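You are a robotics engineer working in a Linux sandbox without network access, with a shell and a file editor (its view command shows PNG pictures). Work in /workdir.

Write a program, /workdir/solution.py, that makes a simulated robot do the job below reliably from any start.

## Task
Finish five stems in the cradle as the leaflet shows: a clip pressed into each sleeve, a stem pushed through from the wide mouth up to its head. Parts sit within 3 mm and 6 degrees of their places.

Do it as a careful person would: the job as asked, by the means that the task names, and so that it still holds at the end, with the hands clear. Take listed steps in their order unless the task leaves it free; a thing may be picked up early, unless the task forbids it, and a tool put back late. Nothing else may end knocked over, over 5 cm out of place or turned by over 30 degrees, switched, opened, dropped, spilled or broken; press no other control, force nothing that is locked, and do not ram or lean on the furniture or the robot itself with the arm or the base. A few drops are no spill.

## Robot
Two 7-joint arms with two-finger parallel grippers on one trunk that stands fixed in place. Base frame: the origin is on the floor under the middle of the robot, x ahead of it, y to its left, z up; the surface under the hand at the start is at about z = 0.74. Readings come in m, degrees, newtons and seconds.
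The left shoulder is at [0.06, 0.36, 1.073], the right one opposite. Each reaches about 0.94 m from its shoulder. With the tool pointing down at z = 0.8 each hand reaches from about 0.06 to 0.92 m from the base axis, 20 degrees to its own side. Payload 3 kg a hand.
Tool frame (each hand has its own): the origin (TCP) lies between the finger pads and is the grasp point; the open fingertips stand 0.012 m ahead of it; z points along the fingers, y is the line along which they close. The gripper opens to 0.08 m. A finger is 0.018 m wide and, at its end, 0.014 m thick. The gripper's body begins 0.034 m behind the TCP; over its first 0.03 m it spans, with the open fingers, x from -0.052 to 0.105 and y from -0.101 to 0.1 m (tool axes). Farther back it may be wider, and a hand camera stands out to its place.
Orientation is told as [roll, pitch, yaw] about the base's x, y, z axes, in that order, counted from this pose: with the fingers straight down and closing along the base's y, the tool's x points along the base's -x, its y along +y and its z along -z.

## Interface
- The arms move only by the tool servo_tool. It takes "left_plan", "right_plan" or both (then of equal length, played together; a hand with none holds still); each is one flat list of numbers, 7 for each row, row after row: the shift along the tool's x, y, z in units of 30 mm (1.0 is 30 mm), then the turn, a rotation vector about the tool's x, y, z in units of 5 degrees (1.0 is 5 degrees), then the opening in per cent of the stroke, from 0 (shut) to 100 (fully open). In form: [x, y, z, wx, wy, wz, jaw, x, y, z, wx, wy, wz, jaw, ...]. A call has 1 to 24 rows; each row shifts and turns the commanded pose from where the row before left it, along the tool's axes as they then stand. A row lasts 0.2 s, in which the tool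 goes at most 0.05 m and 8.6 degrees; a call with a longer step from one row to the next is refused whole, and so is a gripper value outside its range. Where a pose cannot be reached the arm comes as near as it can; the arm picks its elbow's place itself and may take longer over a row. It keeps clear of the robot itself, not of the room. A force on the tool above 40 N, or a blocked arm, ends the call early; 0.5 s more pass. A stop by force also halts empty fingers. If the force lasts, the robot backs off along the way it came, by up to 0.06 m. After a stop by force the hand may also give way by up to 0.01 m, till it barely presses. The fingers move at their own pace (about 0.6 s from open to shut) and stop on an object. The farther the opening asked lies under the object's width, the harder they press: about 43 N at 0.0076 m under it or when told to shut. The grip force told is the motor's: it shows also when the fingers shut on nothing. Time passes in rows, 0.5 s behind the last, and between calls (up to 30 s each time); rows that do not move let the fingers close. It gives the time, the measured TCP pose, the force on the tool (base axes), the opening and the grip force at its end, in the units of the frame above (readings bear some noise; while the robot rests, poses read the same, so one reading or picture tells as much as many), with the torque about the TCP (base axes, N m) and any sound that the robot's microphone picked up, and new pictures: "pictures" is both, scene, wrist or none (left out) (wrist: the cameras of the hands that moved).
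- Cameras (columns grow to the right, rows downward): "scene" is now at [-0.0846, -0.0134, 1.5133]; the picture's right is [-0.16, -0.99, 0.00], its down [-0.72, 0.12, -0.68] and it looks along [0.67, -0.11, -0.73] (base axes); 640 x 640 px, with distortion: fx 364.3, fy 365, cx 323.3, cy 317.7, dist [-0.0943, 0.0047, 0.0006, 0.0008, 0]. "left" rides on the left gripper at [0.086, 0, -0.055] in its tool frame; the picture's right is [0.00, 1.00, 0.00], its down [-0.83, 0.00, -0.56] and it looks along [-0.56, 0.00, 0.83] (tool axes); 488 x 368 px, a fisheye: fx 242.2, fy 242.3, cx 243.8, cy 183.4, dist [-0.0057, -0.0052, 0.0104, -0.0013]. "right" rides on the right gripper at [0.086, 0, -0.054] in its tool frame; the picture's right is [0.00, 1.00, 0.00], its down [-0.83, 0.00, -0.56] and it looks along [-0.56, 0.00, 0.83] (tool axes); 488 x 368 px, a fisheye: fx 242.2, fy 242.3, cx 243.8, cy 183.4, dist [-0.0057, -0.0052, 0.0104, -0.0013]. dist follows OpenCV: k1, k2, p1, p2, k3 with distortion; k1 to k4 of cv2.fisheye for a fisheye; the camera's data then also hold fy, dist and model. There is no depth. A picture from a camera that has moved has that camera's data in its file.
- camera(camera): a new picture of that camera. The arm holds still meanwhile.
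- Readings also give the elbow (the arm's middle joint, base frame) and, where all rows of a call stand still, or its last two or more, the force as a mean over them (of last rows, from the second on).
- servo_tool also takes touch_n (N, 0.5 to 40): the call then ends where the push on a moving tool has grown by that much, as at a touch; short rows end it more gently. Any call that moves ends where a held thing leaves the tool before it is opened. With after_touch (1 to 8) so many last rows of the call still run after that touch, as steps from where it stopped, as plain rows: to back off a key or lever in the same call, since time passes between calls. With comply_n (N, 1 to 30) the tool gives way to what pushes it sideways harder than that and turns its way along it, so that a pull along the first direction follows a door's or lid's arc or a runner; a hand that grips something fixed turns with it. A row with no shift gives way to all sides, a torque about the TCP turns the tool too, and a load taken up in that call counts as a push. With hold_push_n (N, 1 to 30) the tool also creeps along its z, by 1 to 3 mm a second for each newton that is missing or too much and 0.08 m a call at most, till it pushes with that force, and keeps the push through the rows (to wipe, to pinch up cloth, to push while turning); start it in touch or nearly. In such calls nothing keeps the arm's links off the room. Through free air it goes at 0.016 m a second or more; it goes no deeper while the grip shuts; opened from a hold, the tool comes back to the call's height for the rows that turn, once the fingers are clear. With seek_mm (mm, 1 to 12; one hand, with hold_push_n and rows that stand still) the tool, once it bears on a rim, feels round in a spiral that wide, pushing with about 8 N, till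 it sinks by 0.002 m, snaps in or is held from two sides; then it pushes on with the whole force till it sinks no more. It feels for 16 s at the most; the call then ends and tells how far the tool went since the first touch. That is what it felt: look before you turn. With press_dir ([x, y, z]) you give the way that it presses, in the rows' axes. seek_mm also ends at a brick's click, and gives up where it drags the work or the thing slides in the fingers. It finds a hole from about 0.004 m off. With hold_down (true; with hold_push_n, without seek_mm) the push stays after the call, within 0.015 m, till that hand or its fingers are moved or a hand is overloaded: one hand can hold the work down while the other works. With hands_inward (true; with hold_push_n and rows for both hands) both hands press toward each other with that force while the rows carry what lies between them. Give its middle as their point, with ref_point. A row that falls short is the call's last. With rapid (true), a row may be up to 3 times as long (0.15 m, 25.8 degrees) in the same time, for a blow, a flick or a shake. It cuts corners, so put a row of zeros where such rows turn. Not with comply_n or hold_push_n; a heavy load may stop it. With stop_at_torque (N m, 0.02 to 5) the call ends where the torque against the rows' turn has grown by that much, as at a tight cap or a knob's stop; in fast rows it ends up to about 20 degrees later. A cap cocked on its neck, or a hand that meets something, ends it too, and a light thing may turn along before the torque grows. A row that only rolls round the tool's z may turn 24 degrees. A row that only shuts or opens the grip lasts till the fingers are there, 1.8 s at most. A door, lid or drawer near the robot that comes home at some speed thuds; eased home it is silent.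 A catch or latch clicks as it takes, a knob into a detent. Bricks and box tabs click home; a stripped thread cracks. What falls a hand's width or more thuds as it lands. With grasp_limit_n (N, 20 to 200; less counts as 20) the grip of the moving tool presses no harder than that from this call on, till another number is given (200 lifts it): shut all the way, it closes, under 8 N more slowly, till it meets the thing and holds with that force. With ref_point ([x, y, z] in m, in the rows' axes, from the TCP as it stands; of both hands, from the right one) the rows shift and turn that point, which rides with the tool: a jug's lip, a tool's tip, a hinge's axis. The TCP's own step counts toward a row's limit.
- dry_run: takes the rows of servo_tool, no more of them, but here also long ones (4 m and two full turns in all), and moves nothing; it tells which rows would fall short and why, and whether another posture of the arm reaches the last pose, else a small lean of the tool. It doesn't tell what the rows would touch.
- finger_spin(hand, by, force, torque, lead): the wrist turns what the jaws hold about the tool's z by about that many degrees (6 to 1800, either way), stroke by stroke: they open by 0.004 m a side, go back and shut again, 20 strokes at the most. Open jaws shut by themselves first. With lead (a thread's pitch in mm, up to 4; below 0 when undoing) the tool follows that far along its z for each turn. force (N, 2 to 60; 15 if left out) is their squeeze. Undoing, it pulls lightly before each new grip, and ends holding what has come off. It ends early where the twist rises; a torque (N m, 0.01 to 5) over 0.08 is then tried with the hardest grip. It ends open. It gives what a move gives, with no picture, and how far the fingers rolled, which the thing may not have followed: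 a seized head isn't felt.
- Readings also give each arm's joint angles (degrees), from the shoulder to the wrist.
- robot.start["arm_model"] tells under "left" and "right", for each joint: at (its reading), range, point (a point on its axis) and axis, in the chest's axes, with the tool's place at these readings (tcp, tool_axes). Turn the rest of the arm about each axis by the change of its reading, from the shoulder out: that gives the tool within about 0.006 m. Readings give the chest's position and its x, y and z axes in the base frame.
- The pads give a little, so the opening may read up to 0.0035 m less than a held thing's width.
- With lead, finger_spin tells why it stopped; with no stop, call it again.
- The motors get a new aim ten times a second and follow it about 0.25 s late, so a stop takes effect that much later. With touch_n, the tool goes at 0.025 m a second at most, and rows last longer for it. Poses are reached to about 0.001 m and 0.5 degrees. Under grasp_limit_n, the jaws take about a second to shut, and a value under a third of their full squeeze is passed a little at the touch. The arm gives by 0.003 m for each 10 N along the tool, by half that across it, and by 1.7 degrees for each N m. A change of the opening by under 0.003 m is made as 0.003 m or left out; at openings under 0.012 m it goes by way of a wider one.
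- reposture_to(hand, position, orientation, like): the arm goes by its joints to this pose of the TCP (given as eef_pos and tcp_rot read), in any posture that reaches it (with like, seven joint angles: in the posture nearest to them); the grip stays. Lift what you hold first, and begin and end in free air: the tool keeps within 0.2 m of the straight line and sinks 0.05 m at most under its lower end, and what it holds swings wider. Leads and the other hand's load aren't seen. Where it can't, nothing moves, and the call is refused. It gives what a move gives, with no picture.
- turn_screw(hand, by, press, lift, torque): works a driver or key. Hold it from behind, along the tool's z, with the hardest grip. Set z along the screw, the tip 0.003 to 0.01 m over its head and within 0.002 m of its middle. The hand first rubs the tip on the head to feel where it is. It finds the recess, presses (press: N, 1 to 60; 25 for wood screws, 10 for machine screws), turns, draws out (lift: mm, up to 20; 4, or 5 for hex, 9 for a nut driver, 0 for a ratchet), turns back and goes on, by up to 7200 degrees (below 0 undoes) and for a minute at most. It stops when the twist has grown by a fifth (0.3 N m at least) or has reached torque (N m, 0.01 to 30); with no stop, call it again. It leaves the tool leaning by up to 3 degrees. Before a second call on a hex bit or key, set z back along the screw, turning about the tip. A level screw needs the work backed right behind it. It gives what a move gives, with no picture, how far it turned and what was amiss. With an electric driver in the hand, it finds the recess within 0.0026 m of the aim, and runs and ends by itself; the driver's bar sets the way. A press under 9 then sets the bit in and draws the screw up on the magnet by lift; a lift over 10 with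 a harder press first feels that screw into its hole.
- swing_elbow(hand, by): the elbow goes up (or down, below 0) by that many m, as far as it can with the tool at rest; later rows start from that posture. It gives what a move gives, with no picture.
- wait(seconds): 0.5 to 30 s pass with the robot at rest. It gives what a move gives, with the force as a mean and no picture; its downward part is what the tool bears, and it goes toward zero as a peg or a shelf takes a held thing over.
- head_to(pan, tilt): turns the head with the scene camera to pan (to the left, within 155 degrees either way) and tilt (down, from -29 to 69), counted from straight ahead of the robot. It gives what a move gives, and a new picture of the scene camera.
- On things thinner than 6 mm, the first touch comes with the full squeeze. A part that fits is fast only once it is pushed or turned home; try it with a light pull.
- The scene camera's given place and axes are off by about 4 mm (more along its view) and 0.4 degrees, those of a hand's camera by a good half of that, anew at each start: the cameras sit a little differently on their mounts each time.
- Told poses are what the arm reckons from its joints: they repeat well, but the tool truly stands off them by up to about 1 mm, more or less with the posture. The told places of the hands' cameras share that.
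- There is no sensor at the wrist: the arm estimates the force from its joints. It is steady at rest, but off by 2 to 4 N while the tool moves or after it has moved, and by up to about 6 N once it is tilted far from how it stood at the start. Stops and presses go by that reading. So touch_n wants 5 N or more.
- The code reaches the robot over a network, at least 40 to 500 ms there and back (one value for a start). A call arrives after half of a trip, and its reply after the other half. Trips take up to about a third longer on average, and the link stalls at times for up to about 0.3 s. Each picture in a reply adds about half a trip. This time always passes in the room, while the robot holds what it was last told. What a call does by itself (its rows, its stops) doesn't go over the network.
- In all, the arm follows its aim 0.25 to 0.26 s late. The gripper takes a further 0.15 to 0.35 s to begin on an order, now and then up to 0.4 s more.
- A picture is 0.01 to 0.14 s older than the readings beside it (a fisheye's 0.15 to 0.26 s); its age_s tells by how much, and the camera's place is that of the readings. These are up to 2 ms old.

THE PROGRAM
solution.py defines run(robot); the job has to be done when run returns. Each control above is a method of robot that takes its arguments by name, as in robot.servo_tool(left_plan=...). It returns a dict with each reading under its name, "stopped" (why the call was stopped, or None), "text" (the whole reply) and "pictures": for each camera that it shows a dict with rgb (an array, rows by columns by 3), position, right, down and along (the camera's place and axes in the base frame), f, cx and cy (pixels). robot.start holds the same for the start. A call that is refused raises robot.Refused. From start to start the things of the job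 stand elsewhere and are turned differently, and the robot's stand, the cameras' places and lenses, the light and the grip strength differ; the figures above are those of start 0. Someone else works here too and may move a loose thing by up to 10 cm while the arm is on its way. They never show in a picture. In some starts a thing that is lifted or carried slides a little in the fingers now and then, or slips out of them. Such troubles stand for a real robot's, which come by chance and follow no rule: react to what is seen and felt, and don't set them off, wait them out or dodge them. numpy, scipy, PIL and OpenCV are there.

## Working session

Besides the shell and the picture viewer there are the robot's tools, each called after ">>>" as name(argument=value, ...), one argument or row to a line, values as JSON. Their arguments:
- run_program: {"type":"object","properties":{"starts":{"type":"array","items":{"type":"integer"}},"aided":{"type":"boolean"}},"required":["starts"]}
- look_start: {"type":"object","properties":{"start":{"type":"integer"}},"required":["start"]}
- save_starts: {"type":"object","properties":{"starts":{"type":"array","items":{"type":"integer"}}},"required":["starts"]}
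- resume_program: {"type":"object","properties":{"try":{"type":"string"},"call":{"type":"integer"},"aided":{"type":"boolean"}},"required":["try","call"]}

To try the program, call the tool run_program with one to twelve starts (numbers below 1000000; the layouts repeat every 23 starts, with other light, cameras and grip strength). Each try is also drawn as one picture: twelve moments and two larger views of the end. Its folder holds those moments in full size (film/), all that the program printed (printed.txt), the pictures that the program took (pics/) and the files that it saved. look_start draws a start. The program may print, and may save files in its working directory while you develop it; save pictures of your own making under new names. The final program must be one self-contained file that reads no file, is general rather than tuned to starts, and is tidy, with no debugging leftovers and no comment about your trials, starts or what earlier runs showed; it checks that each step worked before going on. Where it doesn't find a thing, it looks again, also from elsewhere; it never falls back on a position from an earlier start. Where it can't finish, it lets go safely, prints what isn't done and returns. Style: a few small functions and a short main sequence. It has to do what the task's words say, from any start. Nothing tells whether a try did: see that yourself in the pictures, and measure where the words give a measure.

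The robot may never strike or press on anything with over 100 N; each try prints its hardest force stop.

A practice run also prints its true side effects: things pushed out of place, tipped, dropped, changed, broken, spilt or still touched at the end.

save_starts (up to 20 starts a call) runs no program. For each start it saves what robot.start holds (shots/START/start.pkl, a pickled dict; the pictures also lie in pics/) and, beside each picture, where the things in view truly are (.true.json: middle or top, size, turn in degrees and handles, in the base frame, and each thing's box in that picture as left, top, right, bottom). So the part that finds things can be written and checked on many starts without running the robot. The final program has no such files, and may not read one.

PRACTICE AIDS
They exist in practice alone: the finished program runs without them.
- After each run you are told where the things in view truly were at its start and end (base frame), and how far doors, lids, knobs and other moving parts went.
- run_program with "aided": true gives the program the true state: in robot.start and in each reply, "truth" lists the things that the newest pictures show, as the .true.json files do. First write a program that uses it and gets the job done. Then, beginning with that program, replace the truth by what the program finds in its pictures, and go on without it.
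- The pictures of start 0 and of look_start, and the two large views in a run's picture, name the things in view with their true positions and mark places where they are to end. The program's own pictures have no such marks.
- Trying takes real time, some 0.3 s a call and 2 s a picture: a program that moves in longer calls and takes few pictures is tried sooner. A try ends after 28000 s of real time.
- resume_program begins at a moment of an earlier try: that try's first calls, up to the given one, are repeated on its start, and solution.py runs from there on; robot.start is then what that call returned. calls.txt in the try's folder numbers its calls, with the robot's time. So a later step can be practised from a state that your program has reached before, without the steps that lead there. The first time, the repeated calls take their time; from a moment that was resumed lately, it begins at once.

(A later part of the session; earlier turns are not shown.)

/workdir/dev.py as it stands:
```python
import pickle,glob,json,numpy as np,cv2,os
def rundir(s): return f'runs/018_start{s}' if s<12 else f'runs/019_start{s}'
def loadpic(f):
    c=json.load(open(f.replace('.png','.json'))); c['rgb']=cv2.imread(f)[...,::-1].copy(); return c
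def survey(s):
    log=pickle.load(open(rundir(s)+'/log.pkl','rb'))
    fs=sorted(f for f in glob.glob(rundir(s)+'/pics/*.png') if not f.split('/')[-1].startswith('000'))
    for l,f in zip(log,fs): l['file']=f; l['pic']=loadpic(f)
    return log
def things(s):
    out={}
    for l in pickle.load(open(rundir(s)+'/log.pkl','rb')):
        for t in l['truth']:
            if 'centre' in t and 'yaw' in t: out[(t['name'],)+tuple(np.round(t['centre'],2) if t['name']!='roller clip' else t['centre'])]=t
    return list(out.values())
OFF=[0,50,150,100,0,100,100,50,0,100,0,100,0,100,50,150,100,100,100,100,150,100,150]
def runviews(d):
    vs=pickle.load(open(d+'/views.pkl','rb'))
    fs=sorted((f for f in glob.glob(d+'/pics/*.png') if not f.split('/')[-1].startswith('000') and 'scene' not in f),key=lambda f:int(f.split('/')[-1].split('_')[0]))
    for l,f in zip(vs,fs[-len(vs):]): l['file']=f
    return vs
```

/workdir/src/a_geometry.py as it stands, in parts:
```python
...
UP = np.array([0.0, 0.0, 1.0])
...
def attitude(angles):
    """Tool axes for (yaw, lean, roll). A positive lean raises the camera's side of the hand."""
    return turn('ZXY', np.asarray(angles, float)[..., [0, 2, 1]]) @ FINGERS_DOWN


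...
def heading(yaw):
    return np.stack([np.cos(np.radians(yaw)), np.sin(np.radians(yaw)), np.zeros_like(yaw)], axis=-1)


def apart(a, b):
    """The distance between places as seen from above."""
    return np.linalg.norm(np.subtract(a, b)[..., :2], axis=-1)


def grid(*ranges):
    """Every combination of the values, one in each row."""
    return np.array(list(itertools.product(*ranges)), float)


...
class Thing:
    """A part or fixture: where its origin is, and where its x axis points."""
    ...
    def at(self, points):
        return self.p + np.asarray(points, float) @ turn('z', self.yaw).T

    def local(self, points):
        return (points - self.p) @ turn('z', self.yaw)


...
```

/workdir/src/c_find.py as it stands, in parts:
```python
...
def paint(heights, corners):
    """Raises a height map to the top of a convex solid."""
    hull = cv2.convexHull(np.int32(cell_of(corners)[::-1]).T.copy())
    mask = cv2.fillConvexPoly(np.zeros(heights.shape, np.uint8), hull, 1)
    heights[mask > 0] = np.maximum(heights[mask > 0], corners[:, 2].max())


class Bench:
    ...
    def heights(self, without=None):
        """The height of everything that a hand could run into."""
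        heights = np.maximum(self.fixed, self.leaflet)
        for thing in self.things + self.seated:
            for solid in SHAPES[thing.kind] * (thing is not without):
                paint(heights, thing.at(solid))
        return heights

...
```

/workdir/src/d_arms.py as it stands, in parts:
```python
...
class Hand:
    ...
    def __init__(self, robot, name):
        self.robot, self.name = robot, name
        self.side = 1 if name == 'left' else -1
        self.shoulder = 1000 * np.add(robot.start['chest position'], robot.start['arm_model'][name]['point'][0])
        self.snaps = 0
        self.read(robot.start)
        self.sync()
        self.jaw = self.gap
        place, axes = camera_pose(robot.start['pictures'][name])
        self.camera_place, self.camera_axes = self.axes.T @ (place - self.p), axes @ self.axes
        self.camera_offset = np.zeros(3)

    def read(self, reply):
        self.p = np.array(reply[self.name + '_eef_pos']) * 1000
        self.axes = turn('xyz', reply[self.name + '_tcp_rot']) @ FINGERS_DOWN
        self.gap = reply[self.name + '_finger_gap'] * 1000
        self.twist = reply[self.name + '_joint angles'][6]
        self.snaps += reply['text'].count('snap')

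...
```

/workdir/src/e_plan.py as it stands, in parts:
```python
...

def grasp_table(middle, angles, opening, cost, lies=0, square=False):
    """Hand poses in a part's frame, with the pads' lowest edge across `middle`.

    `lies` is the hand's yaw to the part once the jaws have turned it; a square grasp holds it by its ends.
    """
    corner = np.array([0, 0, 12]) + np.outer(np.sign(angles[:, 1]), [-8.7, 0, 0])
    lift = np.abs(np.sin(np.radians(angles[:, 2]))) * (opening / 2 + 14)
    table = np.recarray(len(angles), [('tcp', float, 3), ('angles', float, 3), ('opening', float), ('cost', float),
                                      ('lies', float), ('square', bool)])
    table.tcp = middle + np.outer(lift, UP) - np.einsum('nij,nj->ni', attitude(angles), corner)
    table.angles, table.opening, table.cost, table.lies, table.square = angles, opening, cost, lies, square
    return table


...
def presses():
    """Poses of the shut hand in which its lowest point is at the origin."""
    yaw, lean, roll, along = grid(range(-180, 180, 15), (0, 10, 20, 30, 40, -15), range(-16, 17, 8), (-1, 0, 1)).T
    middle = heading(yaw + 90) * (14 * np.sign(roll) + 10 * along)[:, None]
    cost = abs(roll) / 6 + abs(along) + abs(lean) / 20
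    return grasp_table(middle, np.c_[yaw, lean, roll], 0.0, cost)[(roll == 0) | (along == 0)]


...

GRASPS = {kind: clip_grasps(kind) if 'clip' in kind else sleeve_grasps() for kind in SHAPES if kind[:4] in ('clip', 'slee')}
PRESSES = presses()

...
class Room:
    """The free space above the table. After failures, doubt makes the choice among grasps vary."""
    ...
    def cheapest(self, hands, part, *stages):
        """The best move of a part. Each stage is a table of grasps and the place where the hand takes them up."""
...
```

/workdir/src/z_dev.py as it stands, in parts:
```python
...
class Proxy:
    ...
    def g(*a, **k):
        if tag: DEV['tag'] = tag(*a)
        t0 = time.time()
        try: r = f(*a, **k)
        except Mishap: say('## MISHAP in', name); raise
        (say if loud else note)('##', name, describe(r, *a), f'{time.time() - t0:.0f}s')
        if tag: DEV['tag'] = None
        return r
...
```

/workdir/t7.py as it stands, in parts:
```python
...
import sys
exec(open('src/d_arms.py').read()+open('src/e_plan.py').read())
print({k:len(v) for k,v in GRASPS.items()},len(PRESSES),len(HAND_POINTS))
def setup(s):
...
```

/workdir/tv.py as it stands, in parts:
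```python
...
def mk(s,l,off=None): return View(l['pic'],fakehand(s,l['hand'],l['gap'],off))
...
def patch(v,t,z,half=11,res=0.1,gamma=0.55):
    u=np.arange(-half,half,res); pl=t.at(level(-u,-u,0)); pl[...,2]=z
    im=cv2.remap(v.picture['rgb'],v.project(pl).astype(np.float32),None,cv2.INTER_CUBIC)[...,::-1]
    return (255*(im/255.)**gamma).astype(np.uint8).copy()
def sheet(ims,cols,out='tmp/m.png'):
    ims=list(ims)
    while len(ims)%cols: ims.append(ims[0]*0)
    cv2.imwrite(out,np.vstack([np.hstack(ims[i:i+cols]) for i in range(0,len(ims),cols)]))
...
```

View /workdir/tmp/m.png

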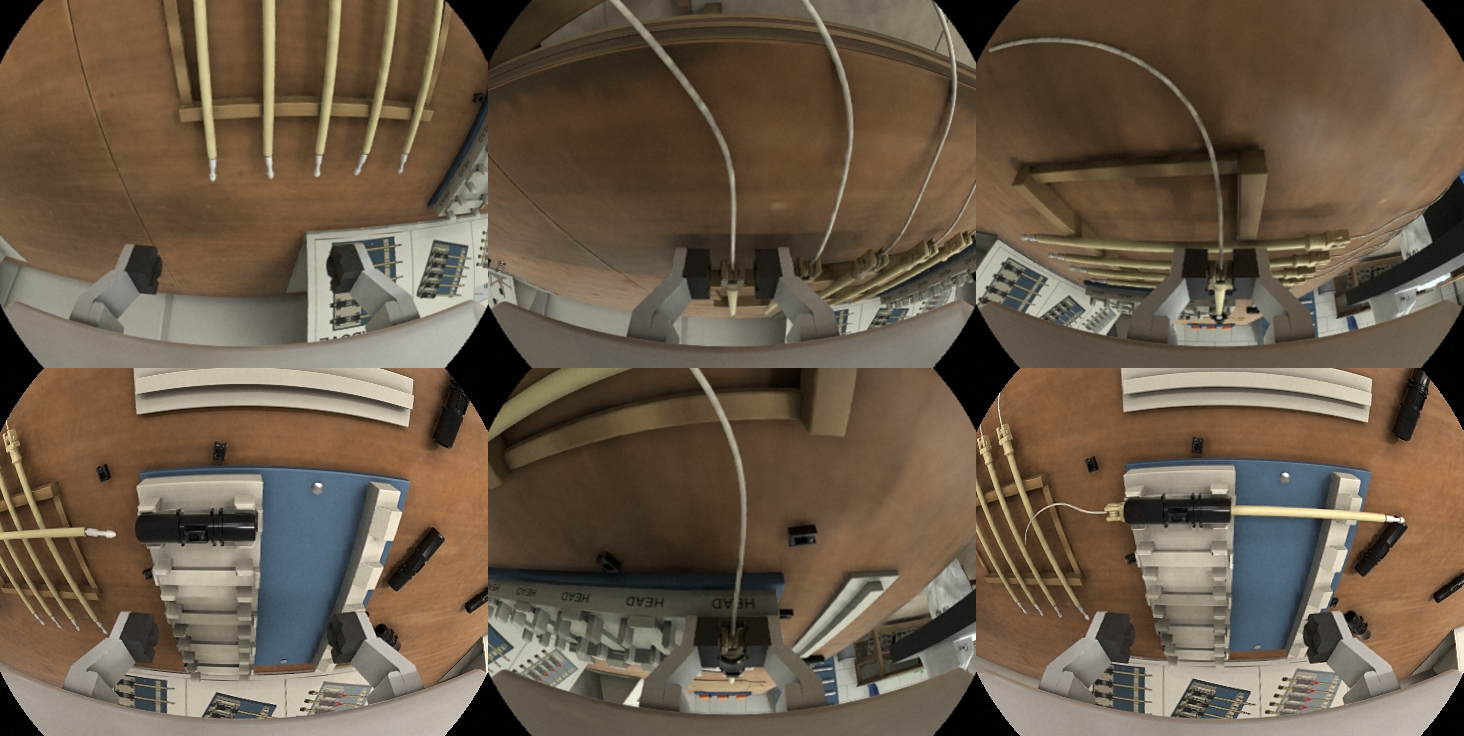

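```bash
cd /workdir; grep -v "^    T\|^l go" runs/014_start0/printed.txt | tail -22 | cut -c1-170; echo; tail -22 runs/015_start0/solution.py; cut -c1-170 runs/015_start0/printed.txt | head -50; python - <<'E'
from dev import *
for l in survey(3)[:1]:
    for t in l['truth']:
        if t['name'] in('stem rest','white tip','tied white cord'): print({k:v for k,v in t.items() if k!='box'})
E
```

```text
r go [ 680.3 -182.4  779.8] err [-0.2  1.6 -1.3] [-0.1 -0.1 -0.2] F [ 1.5 -0.7 -2.9] gap 0.0109 q [-18  47  32 107  -6  28 -79] t 146.7
r go [ 680.3 -162.4  779.8] err [-0.8  2.1 -1.4] [-0.2 -0.1 -0.2] F [ 1.5  0.8 -0.8] gap 0.0109 q [-15  48  32 106  -7  28 -77] t 151.7
r go [ 680.3 -142.4  779.8] err [-0.7  2.1 -1.8] [-0.1 -0.1 -0.2] F [ 1.3  0.4 -0.5] gap 0.0109 q [-13  48  31 105  -7  28 -76] t 154.2
r go [ 680.3 -131.4  779.8] err [-0.5  2.  -1.6] [-0.2 -0.1 -0.2] F [ 0.3 -0.5 -0.9] gap 0.0109 q [-12  49  31 104  -7  28 -75] t 156.2
r go [ 680.3 -129.4  779.8] err [-0.2  2.1 -1.6] [-0.2 -0.1 -0.2] F [-0.8  1.1  0.1] gap 0.0109 q [-12  49  31 104  -7  28 -74] t 157.9
r go [ 680.3 -127.4  779.8] err [ 0.1  1.9 -1.9] [-0.2 -0.1 -0.2] F [-0.9  1.1 -1.3] gap 0.0109 q [-11  49  31 104  -7  28 -74] t 159.5
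r go [ 680.3 -125.4  779.8] err [-0.6  2.1 -1.7] [-0.1 -0.1 -0.2] F [-0.7 -0.8  0.3] gap 0.0109 q [-11  49  31 104  -7  28 -74] t 161.1
r go [ 680.3 -123.4  779.8] err [-0.3  2.  -1.8] [-0.1 -0.1 -0.2] F [-1.4 -1.7  0.6] gap 0.0109 q [-11  49  31 104  -7  28 -74] t 162.7
r go [ 680.3 -121.4  779.8] err [-0.2  2.  -1.9] [-0.1 -0.1 -0.2] F [ 0.2 -0.8 -1.6] gap 0.0109 q [-11  49  31 103  -7  28 -74] t 164.4
r go [ 680.3 -119.4  779.8] err [-0.6  2.1 -1.7] [-0.1 -0.1 -0.2] F [ 1.2  1.1 -1.2] gap 0.0109 q [-10  49  31 103  -7  28 -74] t 166.1
r go [ 680.3 -117.4  779.8] err [-0.2  1.9 -1.3] [-0.2 -0.1 -0.2] F [ 1.2 -0.8 -0.9] gap 0.0109 q [-10  49  31 103  -7  28 -73] t 167.7
r go [ 680.3 -115.4  779.8] err [-0.2  1.9 -0.4] [-0.1 -0.2 -0.3] F [ 0.8 -1.5  0.5] gap 0.0109 q [-10  49  31 103  -7  28 -73] t 169.3
r go [ 680.3 -113.4  779.8] err [-0.2  0.4 -0.5] [-0.2 -0.1 -0.2] F [-1.6 -3.4  1.7] gap 0.0109 q [-10  49  31 103  -7  28 -73] t 171.0
r go [ 680.3 -111.4  779.8] err [ 0.  -1.3 -0.4] [-0.3  0.  -0.3] F [-3.3 -8.3  1.8] gap 0.0109 q [-10  49  31 103  -7  28 -73] t 172.6
r go [ 680.3 -109.4  779.8] err [ 0.2 -3.3 -0.4] [-0.4  0.  -0.3] F [ -3.5 -10.7   2.4] gap 0.0109 q [-10  49  31 103  -7  28 -73] t 174.3
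r go [ 680.3 -107.4  779.8] err [ 0.3 -5.2 -0.4] [-0.5  0.  -0.3] F [ -3.6 -14.9   2.6] gap 0.0109 q [-10  49  30 103  -7  28 -73] t 175.9
r go [ 680.3 -105.4  779.8] err [ 0.3 -7.1 -0.4] [-0.5  0.1 -0.4] F [ -6.9 -19.3   5.4] gap 0.0109 q [ -9  49  30 103  -7  29 -73] t 177.6
r go [ 680.3 -103.4  779.8] err [ 0.3 -9.1 -0.3] [-0.6  0.1 -0.4] F [ -6.3 -23.    5.4] gap 0.0109 q [ -9  49  30 103  -7  29 -72] t 179.2
r go [ 680.3 -101.4  779.8] err [  0.3 -10.9  -0.1] [-0.7  0.1 -0.4] F [ -8.7 -27.6   6.2] gap 0.0109 q [ -9  49  30 103  -7  29 -72] t 180.8
r grip 0.025 0.0248 0.1 [-0.1 -0.4  0.1] [-0.2  1.2 -1.2]
r go [ 680.6 -122.3  839.7] err [ 0.  12.5 -1.5] [ 0.6 -0.3  0.3] F [ 0.2  0.3 -1. ] gap 0.0248 q [-12  43  34 105  -5  33 -72] t 186.3
r go [ 680. -300.  900.] err [ 0.1  0.3 -0.3] [-0.1 -0.1 -0. ] F [-0.5  0.2 -0.4] gap 0.0248 q [-35  32  39 112   1  42 -91] t 189.2

        if any(n in t['name'] for n in names) and t['centre'][2]>zmin and 'cord' not in t['name']: print('    T',t['name'],t['centre'],t.get('yaw'),t.get('tilt'),t.get('foot_top_z'),t.get('size'))
def stemR(psi,th,ph=0):
    return Rot.from_euler('ZXY',[psi,-ph,-th],degrees=True).as_matrix()@R0
def tips(truth):
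    for t in truth or []:
        if 'tip' in t['name']: print('    tip',t['pivot'],t['now'],t['axis'])
def run(robot):
    L=Arm(robot,'left'); R=Arm(robot,'right'); R.jaw=0
    L.go([0.72,-0.10,0.815],rot()); L.look(); brief(L.truth,'sleeve','stem','clip')
    L.go([0.66,0.12,0.88])
    Ri=stemR(90,10)
    R.go([0.6803,-0.15,0.83],Ri); R.go([0.6803,-0.135,0.7865]); R.look()
    R.go([0.6803,-0.11,0.7865],touch_n=5); R.look(); brief(R.truth,'sleeve','stem')
    for k in range(9):
        r=R.go(R.cp+[0,0.002,0],hold=2)
        if 'heard' in r['text']: break
    R.look(); brief(R.truth,'sleeve','stem')
    R.go(R.cp+[0,-0.025,0]); R.go(R.cp+[0,-0.01,0.06]); R.go([0.68,-0.3,0.9])
    L.go([0.72,-0.10,0.815],rot()); L.look();  brief(L.truth,'sleeve','stem','clip')
    L.go([0.66,0.12,0.88])
    R.go([0.88,-0.16,0.80],rot(0,-45,10),jaw=0.08); R.look()
    R.go([0.85,-0.17,0.86],rot(0,-25,10),jaw=0.08); R.look()
l go [ 720. -100.  815.] err [-1.1  0.1 -0.9] [0.1 0.1 0.1] F [ 0.9 -0.7  2.2] gap 0.0797 q [35 76  0 33 -1 71 35] t 194.6
    T bare sleeve [0.68, -0.066, 0.776] 90.0 0 [0.767, 0.784] [0.068, 0.023, 0.017]
    T bare stem [0.681, -0.015, 0.774] 89.0 0 [0.77, 0.778] [0.203, 0.012, 0.008]
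    T roller clip [0.68, -0.064, 0.784] 90.0 0 [0.782, 0.787] [0.012, 0.008, 0.005]
l go [660. 120. 880.] err [-1.1 -0.3 -0.1] [-0.1 -0.   0.1] F [-0.2 -1.   1.4] gap 0.0797 q [ 22  30  -1 106   0  44  22] t 198.0
r go [ 680.3 -150.   830. ] err [-0.1 -0.5 -0.3] [-0.1  0.3  0.3] F [ 0.6 -1.5 -0.1] gap 0.0 q [ -9  40  28 105 -13  37 -67] t 200.1
r go [ 680.3 -135.   786.5] err [-0.1  0.3 -0.4] [-0.   0.3  0.4] F [ 1.   0.7 -0.9] gap 0.0 q [ -6  46  26 102 -15  34 -65] t 201.5
  !! right stopped in row 1 (right hand): the force on the tool changed by as muc []
r go [ 680.3 -110.   786.5] err [ -0.6 -17.6  -0.1] [-0.   0.3  0.4] F [-0.1 -1.2 -0.3] gap 0.0 q [ -5  46  26 102 -15  34 -65] t 204.0
    T bare sleeve [0.68, -0.066, 0.776] 90.0 0 [0.767, 0.784] [0.068, 0.023, 0.017]
    T bare stem [0.681, -0.015, 0.778] 90.0 3 [0.769, 0.787] [0.203, 0.012, 0.008]
r go [ 679.7 -125.6  786.4] err [ 0.4 -1.7  0.5] [-0.1 -0.  -0.1] F [-0.1 -2.9  0.6] gap 0.0 q [ -5  46  26 102 -15  34 -64] t 206.4
r go [ 679.7 -123.6  786.4] err [ 0.8 -3.4  0.8] [-0.2 -0.  -0.2] F [-0.8 -7.2  1.2] gap 0.0 q [ -5  46  25 102 -15  34 -64] t 208.0
r go [ 679.7 -121.6  786.4] err [ 0.8 -5.2  0.5] [-0.3 -0.  -0.3] F [ -1.4 -10.7   2.1] gap 0.0 q [ -4  46  25 102 -15  34 -64] t 209.7
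r go [ 679.7 -119.6  786.4] err [ 1.2 -7.1  0.6] [-0.4  0.1 -0.4] F [ -1.6 -11.9   1.5] gap 0.0 q [ -4  46  25 102 -15  34 -64] t 211.3
r go [ 679.7 -117.6  786.4] err [ 1.5 -8.9  0.8] [-0.5 -0.  -0.4] F [ -2.1 -15.8   0.5] gap 0.0 q [ -4  46  25 101 -15  34 -64] t 213.0
r go [ 679.7 -115.6  786.4] err [  2.2 -10.5   0.5] [-0.7  0.1 -0.5] F [ -1.3 -20.9   0.4] gap 0.0 q [ -4  46  25 101 -15  35 -64] t 214.7
r go [ 681.9 -124.1  786.9] err [ 0.3 -1.9  0. ] [-0.1  0.1 -0.1] F [ -2.7 -24.8   0.8] gap 0.0 q [ -4  46  25 101 -15  35 -64] t 216.4
r go [ 681.9 -122.1  786.9] err [ 0.3 -3.8  0. ] [-0.2  0.1 -0.2] F [ -2.3 -28.8   1. ] gap 0.0 q [ -4  46  25 101 -15  35 -63] t 218.0
r go [ 681.9 -120.1  786.9] err [ 0.5 -5.9 -0.3] [-0.4  0.1 -0.3] F [ -0.7 -32.    1.5] gap 0.0 q [ -4  46  25 101 -16  35 -63] t 219.6
    T bare sleeve [0.68, -0.066, 0.776] 90.0 0 [0.767, 0.784] [0.068, 0.023, 0.017]
    T bare stem [0.68, -0.014, 0.774] 91.0 0 [0.77, 0.778] [0.203, 0.012, 0.008]
r go [ 681.9 -145.1  786.9] err [-2.1  9.8 -0.2] [ 0.7 -0.1  0.5] F [0.4 0.5 0.2] gap 0.0 q [ -6  46  26 103 -15  34 -65] t 222.6
r go [ 679.8 -145.3  846.7] err [-1.   0.6 -0.7] [0. 0. 0.] F [ 1.   1.4 -1.2] gap 0.0 q [ -9  39  29 105 -12  38 -67] t 224.0
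r go [ 680. -300.  900.] err [-1.8  0.6  0. ] [ 0.1 -0.2 -0. ] F [ 0.6 -0.3 -1.5] gap 0.0 q [-26  28  31 112  -6  43 -83] t 226.1
l go [ 720. -100.  815.] err [-0.5 -0.4 -1.9] [0.2 0.1 0.1] F [-1.3 -1.   1.4] gap 0.0797 q [35 78  1 30 -1 72 35] t 228.9
    T bare sleeve [0.68, -0.066, 0.776] 89.0 0 [0.767, 0.784] [0.068, 0.023, 0.017]
    T bare stem [0.681, -0.021, 0.774] 89.0 0 [0.77, 0.778] [0.203, 0.012, 0.008]
    T roller clip [0.68, -0.064, 0.784] 89.0 0 [0.782, 0.787] [0.012, 0.008, 0.005]
l go [660. 120. 880.] err [-0.6 -0.7 -0.3] [0. 0. 0.] F [ 1.  -1.4  2. ] gap 0.0797 q [ 22  30   0 105   0  44  22] t 232.3
r go [ 880. -160.  800.] err [-0.6 -1.4  1.1] [ 0.  -0.1 -0.2] F [ 2.  -0.2  0.5] gap 0.0797 q [ 21  67  -7  72  21  -4 -10] t 236.3
r go [ 850. -170.  860.] err [-0.1 -0.5  0.6] [ 0.  -0.2 -0.1] F [ 0.3  1.2 -1.4] gap 0.0797 q [ 25  54 -14  78  18  25  -6] t 239.5
{'name': 'white tip', 'centre': [0.822, -0.243, 0.755], 'moves': 'turns', 'axis': [0.0, 0.0, 1.0], 'pivot': [0.81, -0.239, 0.755], 'now': -5.0, 'shut_open': [0.0, 90.0]}
```

```bash
cd /workdir; python - <<'E'
from dev import *
z=lambda f,x,y,w,h,k: cv2.resize(cv2.imread(f)[y:y+h,x:x+w],None,fx=k,fy=k,interpolation=cv2.INTER_CUBIC)
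ims=[z('runs/014_start0/pics/095_right.png',204,250,80,80,6),z('runs/014_start0/pics/088_right.png',204,250,80,80,6),z('runs/014_start0/pics/098_left.png',60,110,120,120,4)]
ims=[(255*(i/255.)**0.7).astype(np.uint8) for i in ims]
cv2.imwrite('tmp/m.png',np.hstack(ims))
E
grep -n "tip\|l go" runs/014_start0/printed.txt | head -20 | cut -c1-150
```

```text
3:l go [700. -40. 840.] err [ 0.2 -0.4  1.1] [0.1 0.  0.1] F [1.4 0.4 0.1] gap 0.0797 q [32 54  0 71  0 56 32] t 120.7
14:    tip [0.681, -0.042, 0.775] -2.7 [0.0, 0.0, 1.0]
17:    tip [0.68, -0.022, 0.775] -2.7 [0.0, 0.0, 1.0]
20:    tip [0.681, -0.002, 0.774] -2.7 [0.0, 0.0, 1.0]
22:l go [680. 100. 860.] err [-0.2 -0.8  1.1] [ 0.  -0.1  0.1] F [-0.1 -0.5  0.9] gap 0.0797 q [24 36 -1 98  1 45 22] t 149.3
46:l go [700. -40. 860.] err [0.6 0.6 1.2] [ 0.  -0.1  0.1] F [-1.   0.4  1.4] gap 0.0797 q [32 52  0 71  0 57 32] t 191.8
```

View /workdir/tmp/m.png

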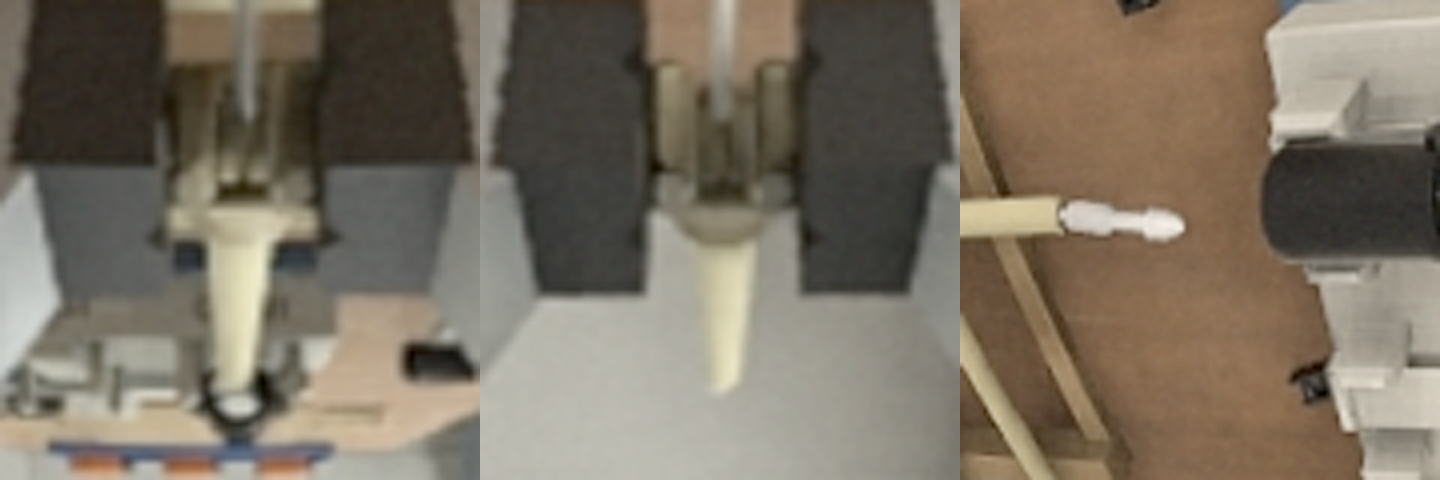

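```bash
cd /workdir; cat > t15.py <<'E'
from t7 import *
ims=[]
for s in range(23):
    T=things(s); P=lambda t:np.array(t['centre'])*1000
    st=sorted([t for t in T if t['name']=='bare stem'],key=lambda t:t['centre'][1])
    mid=Thing('stem',np.mean([P(t) for t in st],0)-101.5*heading(np.mean([t['yaw'] for t in st])),np.mean([t['yaw'] for t in st]))
    r=[t for t in T if t['name']=='stem rest']
    cl=[mid.local(P(t))[:2].round().astype(int).tolist() for t in T if t['name']=='roller clip']
    print(s,[(mid.local(P(t)).round(0),round(t['yaw']-mid.yaw),t['size']) for t in r[:1]],[c for c in cl if -40<c[0]<240 and abs(c[1])<130])
    if s in(3,9):
        v=mk(s,min(survey(s),key=lambda l:apart(np.array(l['pic']['position'])*1000,mid.at([110,0,0]))))
        im=patch(v,replace(mid,p=mid.at([110,0,0])),751,130,0.35,0.7)
        for x in range(0,221,20): cv2.putText(im,str(x),(2,int((130-(x-110))/0.35)),0,0.4,(0,255,255),1)
        for y in range(-120,121,20): cv2.putText(im,str(y),(int((130-y)/0.35),12),0,0.4,(0,255,255),1)
        ims.append(im)
sheet(ims,2)
E
python t15.py
```

```text
{'sleeve': 240, 'clip': 12480, 'clip face down': 12480, 'clip on its side': 12480} 1008 282
0 [(array([115.,   1.,  -9.]), -90, [0.19, 0.12, 0.012])] []
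1 [(array([115.,   0.,  -9.]), -90, [0.19, 0.12, 0.012])] []
2 [(array([115.,  -0.,  -9.]), -90, [0.19, 0.12, 0.012])] []
3 [(array([115.,  -0.,  -9.]), -90, [0.19, 0.12, 0.012])] [[-32, 52]]
4 [(array([115.,  -0.,  -9.]), -90, [0.19, 0.12, 0.012])] []
5 [(array([115.,   0.,  -9.]), -90, [0.19, 0.12, 0.012])] []
6 [(array([115.,   0.,  -9.]), -90, [0.19, 0.12, 0.012])] []
7 [(array([115.,  -1.,  -9.]), -90, [0.19, 0.12, 0.012])] []
8 [(array([115.,   0.,  -9.]), -90, [0.19, 0.12, 0.012])] []
9 [(array([115.,  -0.,  -9.]), -90, [0.19, 0.12, 0.012])] []
10 [(array([115.,   0.,  -9.]), -90, [0.19, 0.12, 0.012])] []
11 [(array([115.,  -0.,  -9.]), -90, [0.19, 0.12, 0.012])] []
12 [(array([114.,   0.,  -9.]), -90, [0.19, 0.12, 0.012])] []
13 [(array([115.,  -0.,  -9.]), -90, [0.19, 0.12, 0.012])] [[-38, 113]]
14 [(array([115.,   0.,  -9.]), -90, [0.19, 0.12, 0.012])] []
15 [(array([115.,  -0.,  -9.]), -90, [0.19, 0.12, 0.012])] []
16 [(array([116.,   0.,  -9.]), -90, [0.19, 0.12, 0.012])] [[4, 105], [-39, 117]]
17 [(array([115.,   0.,  -9.]), -90, [0.19, 0.12, 0.012])] [[-18, 115]]
18 [(array([114.,   1.,  -9.]), -90, [0.19, 0.12, 0.012])] []
19 [(array([115.,  -0.,  -9.]), -90, [0.19, 0.12, 0.012])] []
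20 [(array([115.,  -0.,  -9.]), -90, [0.19, 0.12, 0.012])] []
21 [(array([115.,   0.,  -9.]), -90, [0.19, 0.12, 0.012])] []
22 [(array([115.,  -0.,  -9.]), -90, [0.19, 0.12, 0.012])] []
```

View /workdir/tmp/m.png

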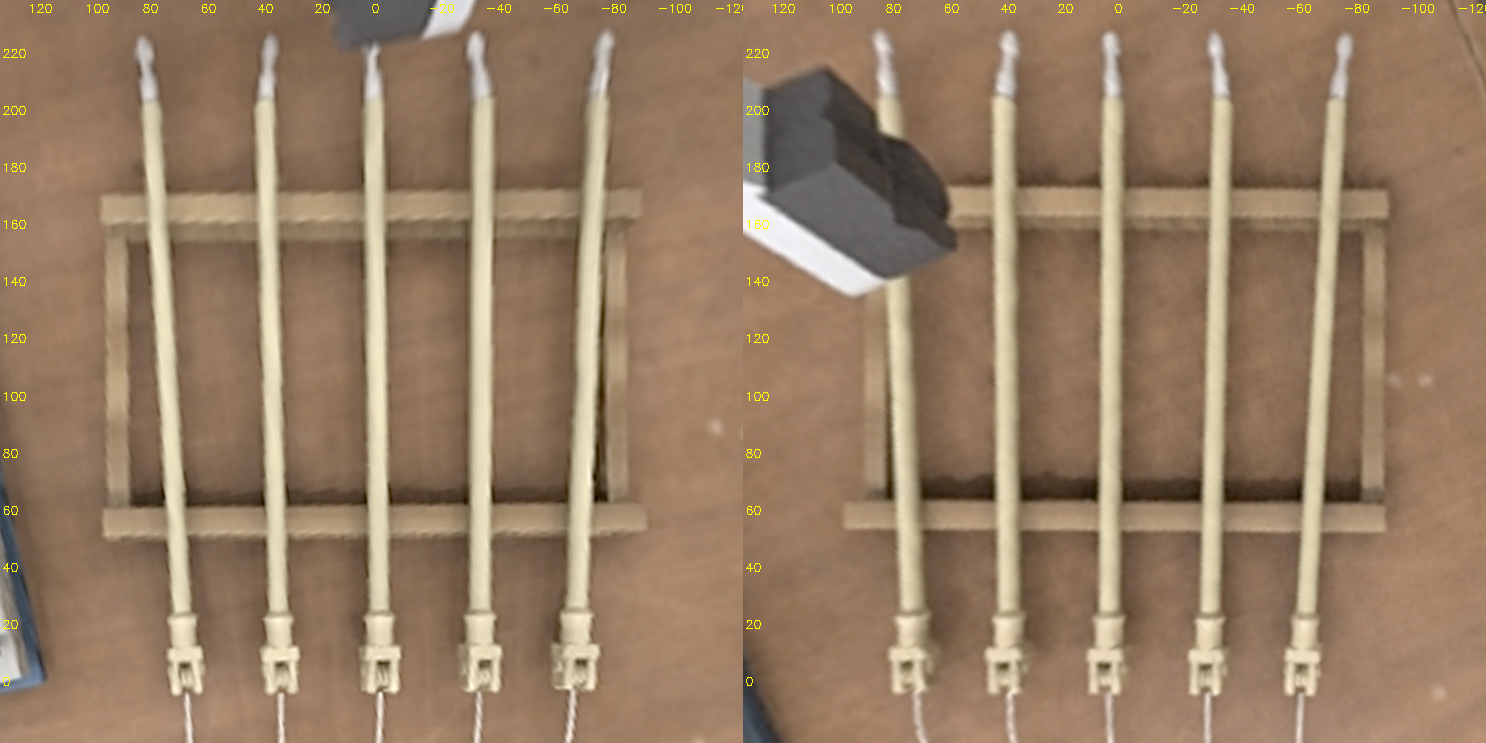

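```bash
cd /workdir; python - <<'E'
import re
def sub(f,a,b,n=1):
    s=open(f).read(); assert a in s,(f,a); open(f,'w').write(s.replace(a,b) if n==0 else s.replace(a,b,n))
f='src/e_plan.py'
sub(f,'''def grasp_table(middle, angles, opening, cost, lies=0, square=False):
    """Hand poses in a part's frame, with the pads' lowest edge across `middle`.

    `lies` is the hand's yaw to the part once the jaws have turned it; a square grasp holds it by its ends.
    """
    corner = np.array([0, 0, 12]) + np.outer(np.sign(angles[:, 1]), [-8.7, 0, 0])
    lift = np.abs(np.sin(np.radians(angles[:, 2]))) * (opening / 2 + 14)
''','''def grasp_table(middle, angles, opening, cost, lies=0, square=False, depth=None):
    """Hand poses in a part's frame, with `middle` at a depth between the pads, or else at their lowest edge.

    `lies` is the hand's yaw to the part once the jaws have turned it; a square grasp holds it by its ends.
    """
    if depth is None:
        between = np.array([0, 0, 12]) + np.outer(np.sign(angles[:, 1]), [-8.7, 0, 0])
        middle = middle + np.outer(np.abs(np.sin(np.radians(angles[:, 2]))) * (opening / 2 + 14), UP)
    else:
        between = np.outer(depth, [0, 0, 1])
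''')
sub(f,"middle + np.outer(lift, UP) - np.einsum('nij,nj->ni', attitude(angles), corner)","middle - np.einsum('nij,nj->ni', attitude(angles), between)")
sub(f,'''GRASPS = {kind''','''def stem_grasps():
    """By the head; or by the shaft with the hand rolled towards the robot, which makes it reach farther."""
    along, lean, roll, depth = grid((5, 37), (-26, -20, -14, -7, 0), range(0, -19, -2), (5, 6.5, 8)).T
    cost = 2 * (along > 15) + abs(roll) / 8 + abs(lean + 17) / 20 + (depth - 5) / 3
    table = grasp_table(np.outer(along, [1, 0, 0]), np.c_[0 * lean, lean, roll], np.where(along > 15, 14, 20), cost, depth=depth)
    return table[(along > 15) | (roll == 0)]


GRASPS = {kind''')
sub(f,"PRESSES = presses()","PRESSES, STEM_GRASPS = presses(), stem_grasps()")
E
cat > t16.py <<'E'
from t7 import *
def stem_in(sl,short): return Thing('stem',sl.at([-49.5-short,0,0]),sl.yaw)
for s in (map(int,sys.argv[1:]) if len(sys.argv)>1 else range(23)):
    H,B,fixed,sl,cl,seats=setup(s); t0=time.time()
    stems=[t for t in fixed if t.kind=='stem']; B.things=list(fixed); seats=seats[::-1]
    mid=Thing('r',np.mean([t.p for t in stems],0),np.mean([t.yaw for t in stems]))
    paint(B.fixed,mid.at(grid((55,175),(-95,95),[-3])))
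    B.seated=seats+[Thing('clip',t.at([1.9,0,9.5]),90) for t in seats]; txt=f'{s:2d} {OFF[s]:3d}'
    stems.sort(key=lambda t:-t.p[1]); order=list(stems)
    for seat in seats:
        opts=[]
        for st in stems:
            R=Room(B.heights(st))
            for short in (14,45,60,75,90,105):
                m=R.cheapest(H[1:],st,(STEM_GRASPS,st),(STEM_GRASPS,stem_in(seat,230)),(STEM_GRASPS,stem_in(seat,short)))
                opts.append((m.cost+short/25+(short/80)**4+stems.index(st)*0.3,short,m))
        c,short,m=min(opts,key=lambda o:o[0]); g=m.grasp
        txt+=f' | #{order.index(m.part)} c{m.cost-g.cost:.1f} {"H" if g.opening>15 else "S"} {g.angles[1]:.0f},{g.angles[2]:.0f} sh{short}'
        stems.remove(m.part); B.things.remove(m.part); B.seated.append(stem_in(seat,0))
    print(txt,flush=True)
E
timeout 550 python t16.py
```

```text
{'sleeve': 240, 'clip': 12480, 'clip face down': 12480, 'clip on its side': 12480} 1008 282
 0   0 | #1 c0.8 S -14,-10 sh45 | #0 c0.4 H -20,0 sh14 | #2 c3.4 H -20,0 sh14 | #3 c3.4 H -14,0 sh14 | #4 c0.4 H -20,0 sh14
 1  50 | #1 c0.8 S -7,-18 sh45 | #0 c0.4 H -20,0 sh14 | #2 c1.6 H 0,0 sh14 | #4 c0.8 S -26,0 sh45 | #3 c0.4 H -20,0 sh14
 2 150 | #0 c1.2 S -26,-18 sh90 | #1 c1.6 S -20,-10 sh45 | #2 c3.4 H -20,0 sh14 | #3 c0.8 S -26,0 sh45 | #4 c0.4 H -20,0 sh14
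 3 100 | #2 c1.2 S -14,-18 sh60 | #1 c0.4 S -26,0 sh60 | #0 c0.4 H -20,0 sh14 | #4 c0.8 S -26,0 sh45 | #3 c0.4 H -20,0 sh14
 4   0 | #2 c1.6 S -20,-14 sh45 | #3 c3.4 H -26,0 sh14 | #4 c0.4 H -20,0 sh14 | #0 c0.8 S -20,0 sh45 | #1 c0.8 H -14,0 sh14
 5 100 | #0 c1.2 S -14,-18 sh60 | #1 c3.4 H -26,0 sh14 | #2 c1.6 H -20,0 sh14 | #3 c1.6 S -20,0 sh45 | #4 c0.4 H -20,0 sh14
 6 100 | #0 c0.4 S -20,-16 sh60 | #1 c3.4 H -26,0 sh14 | #2 c1.6 H -20,0 sh14 | #3 c3.4 H -14,0 sh14 | #4 c0.4 H -20,0 sh14
 7  50 | #2 c1.6 S -20,-12 sh45 | #1 c3.4 H -14,0 sh14 | #0 c0.4 H -20,0 sh14 | #4 c0.8 S -26,0 sh45 | #3 c0.4 H -20,0 sh14
 8   0 | #0 c2.4 S -14,-18 sh45 | #1 c3.4 H -20,0 sh14 | #2 c3.4 H -20,0 sh14 | #4 c3.4 H -14,0 sh14 | #3 c0.4 H -20,0 sh14
 9 100 | #1 c1.2 S -14,-18 sh60 | #0 c1.6 H -26,0 sh14 | #2 c3.4 H -20,0 sh14 | #3 c3.4 H -20,0 sh14 | #4 c0.4 H -20,0 sh14
10   0 | #0 c0.8 S -20,-10 sh45 | #1 c3.4 H -20,0 sh14 | #2 c3.4 H -20,0 sh14 | #4 c0.8 S -26,0 sh45 | #3 c0.4 H -20,0 sh14
11 100 | #0 c1.2 S -14,-18 sh60 | #1 c3.4 H -26,0 sh14 | #2 c1.6 H -26,0 sh14 | #3 c1.6 S -20,0 sh45 | #4 c0.4 H -20,0 sh14
12   0 | #1 c1.6 S -20,-8 sh45 | #0 c0.4 H -20,0 sh14 | #2 c3.4 H -20,0 sh14 | #3 c3.4 H -20,0 sh14 | #4 c0.4 H -20,0 sh14
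13 100 | #0 c1.2 S -14,-18 sh60 | #1 c3.4 H -26,0 sh14 | #2 c1.6 H -20,0 sh14 | #4 c3.4 H -26,0 sh14 | #3 c0.4 H -20,0 sh14
14  50 | #0 c1.6 S -20,-12 sh45 | #1 c3.4 H -20,0 sh14 | #2 c1.6 H 0,0 sh14 | #4 c0.8 S -26,0 sh45 | #3 c0.4 H -20,0 sh14
15 150 | #0 c0.4 S -26,-18 sh90 | #1 c0.8 S -20,-10 sh45 | #2 c3.4 H -20,0 sh14 | #3 c3.4 H -20,0 sh14 | #4 c0.4 H -20,0 sh14
16 100 | #0 c1.2 S -14,-18 sh60 | #1 c3.4 H -26,0 sh14 | #2 c1.6 H 0,0 sh14 | #4 c0.8 S -26,0 sh45 | #3 c0.4 H -20,0 sh14
17 100 | #0 c1.2 S -14,-18 sh60 | #1 c3.4 H -26,0 sh14 | #2 c3.4 H -20,0 sh14 | #3 c3.4 H -14,0 sh14 | #4 c0.4 H -20,0 sh14
18 100 | #0 c1.2 S -14,-18 sh60 | #1 c3.4 H -26,0 sh14 | #2 c3.4 H -20,0 sh14 | #3 c3.4 H -20,0 sh14 | #4 c0.4 H -20,0 sh14
19 100 | #0 c1.2 S -14,-18 sh60 | #1 c3.4 H -26,0 sh14 | #2 c3.4 H -20,0 sh14 | #3 c3.4 H -20,0 sh14 | #4 c0.4 H -20,0 sh14
20 150 | #1 c1.2 S -26,-18 sh90 | #0 c0.4 H -26,0 sh75 | #2 c3.4 H -20,0 sh14 | #4 c0.8 S -26,0 sh45 | #3 c0.4 H -20,0 sh14
21 100 | #0 c1.2 S -14,-18 sh60 | #1 c3.4 H -26,0 sh14 | #2 c3.4 H -20,0 sh14 | #3 c3.4 H -20,0 sh14 | #4 c0.4 H -20,0 sh14
22 150 | #0 c1.2 S -20,-18 sh105 | #1 c1.6 S -20,-10 sh45 | #2 c3.4 H -20,0 sh14 | #3 c0.8 S -26,0 sh45 | #4 c0.4 H -20,0 sh14
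```

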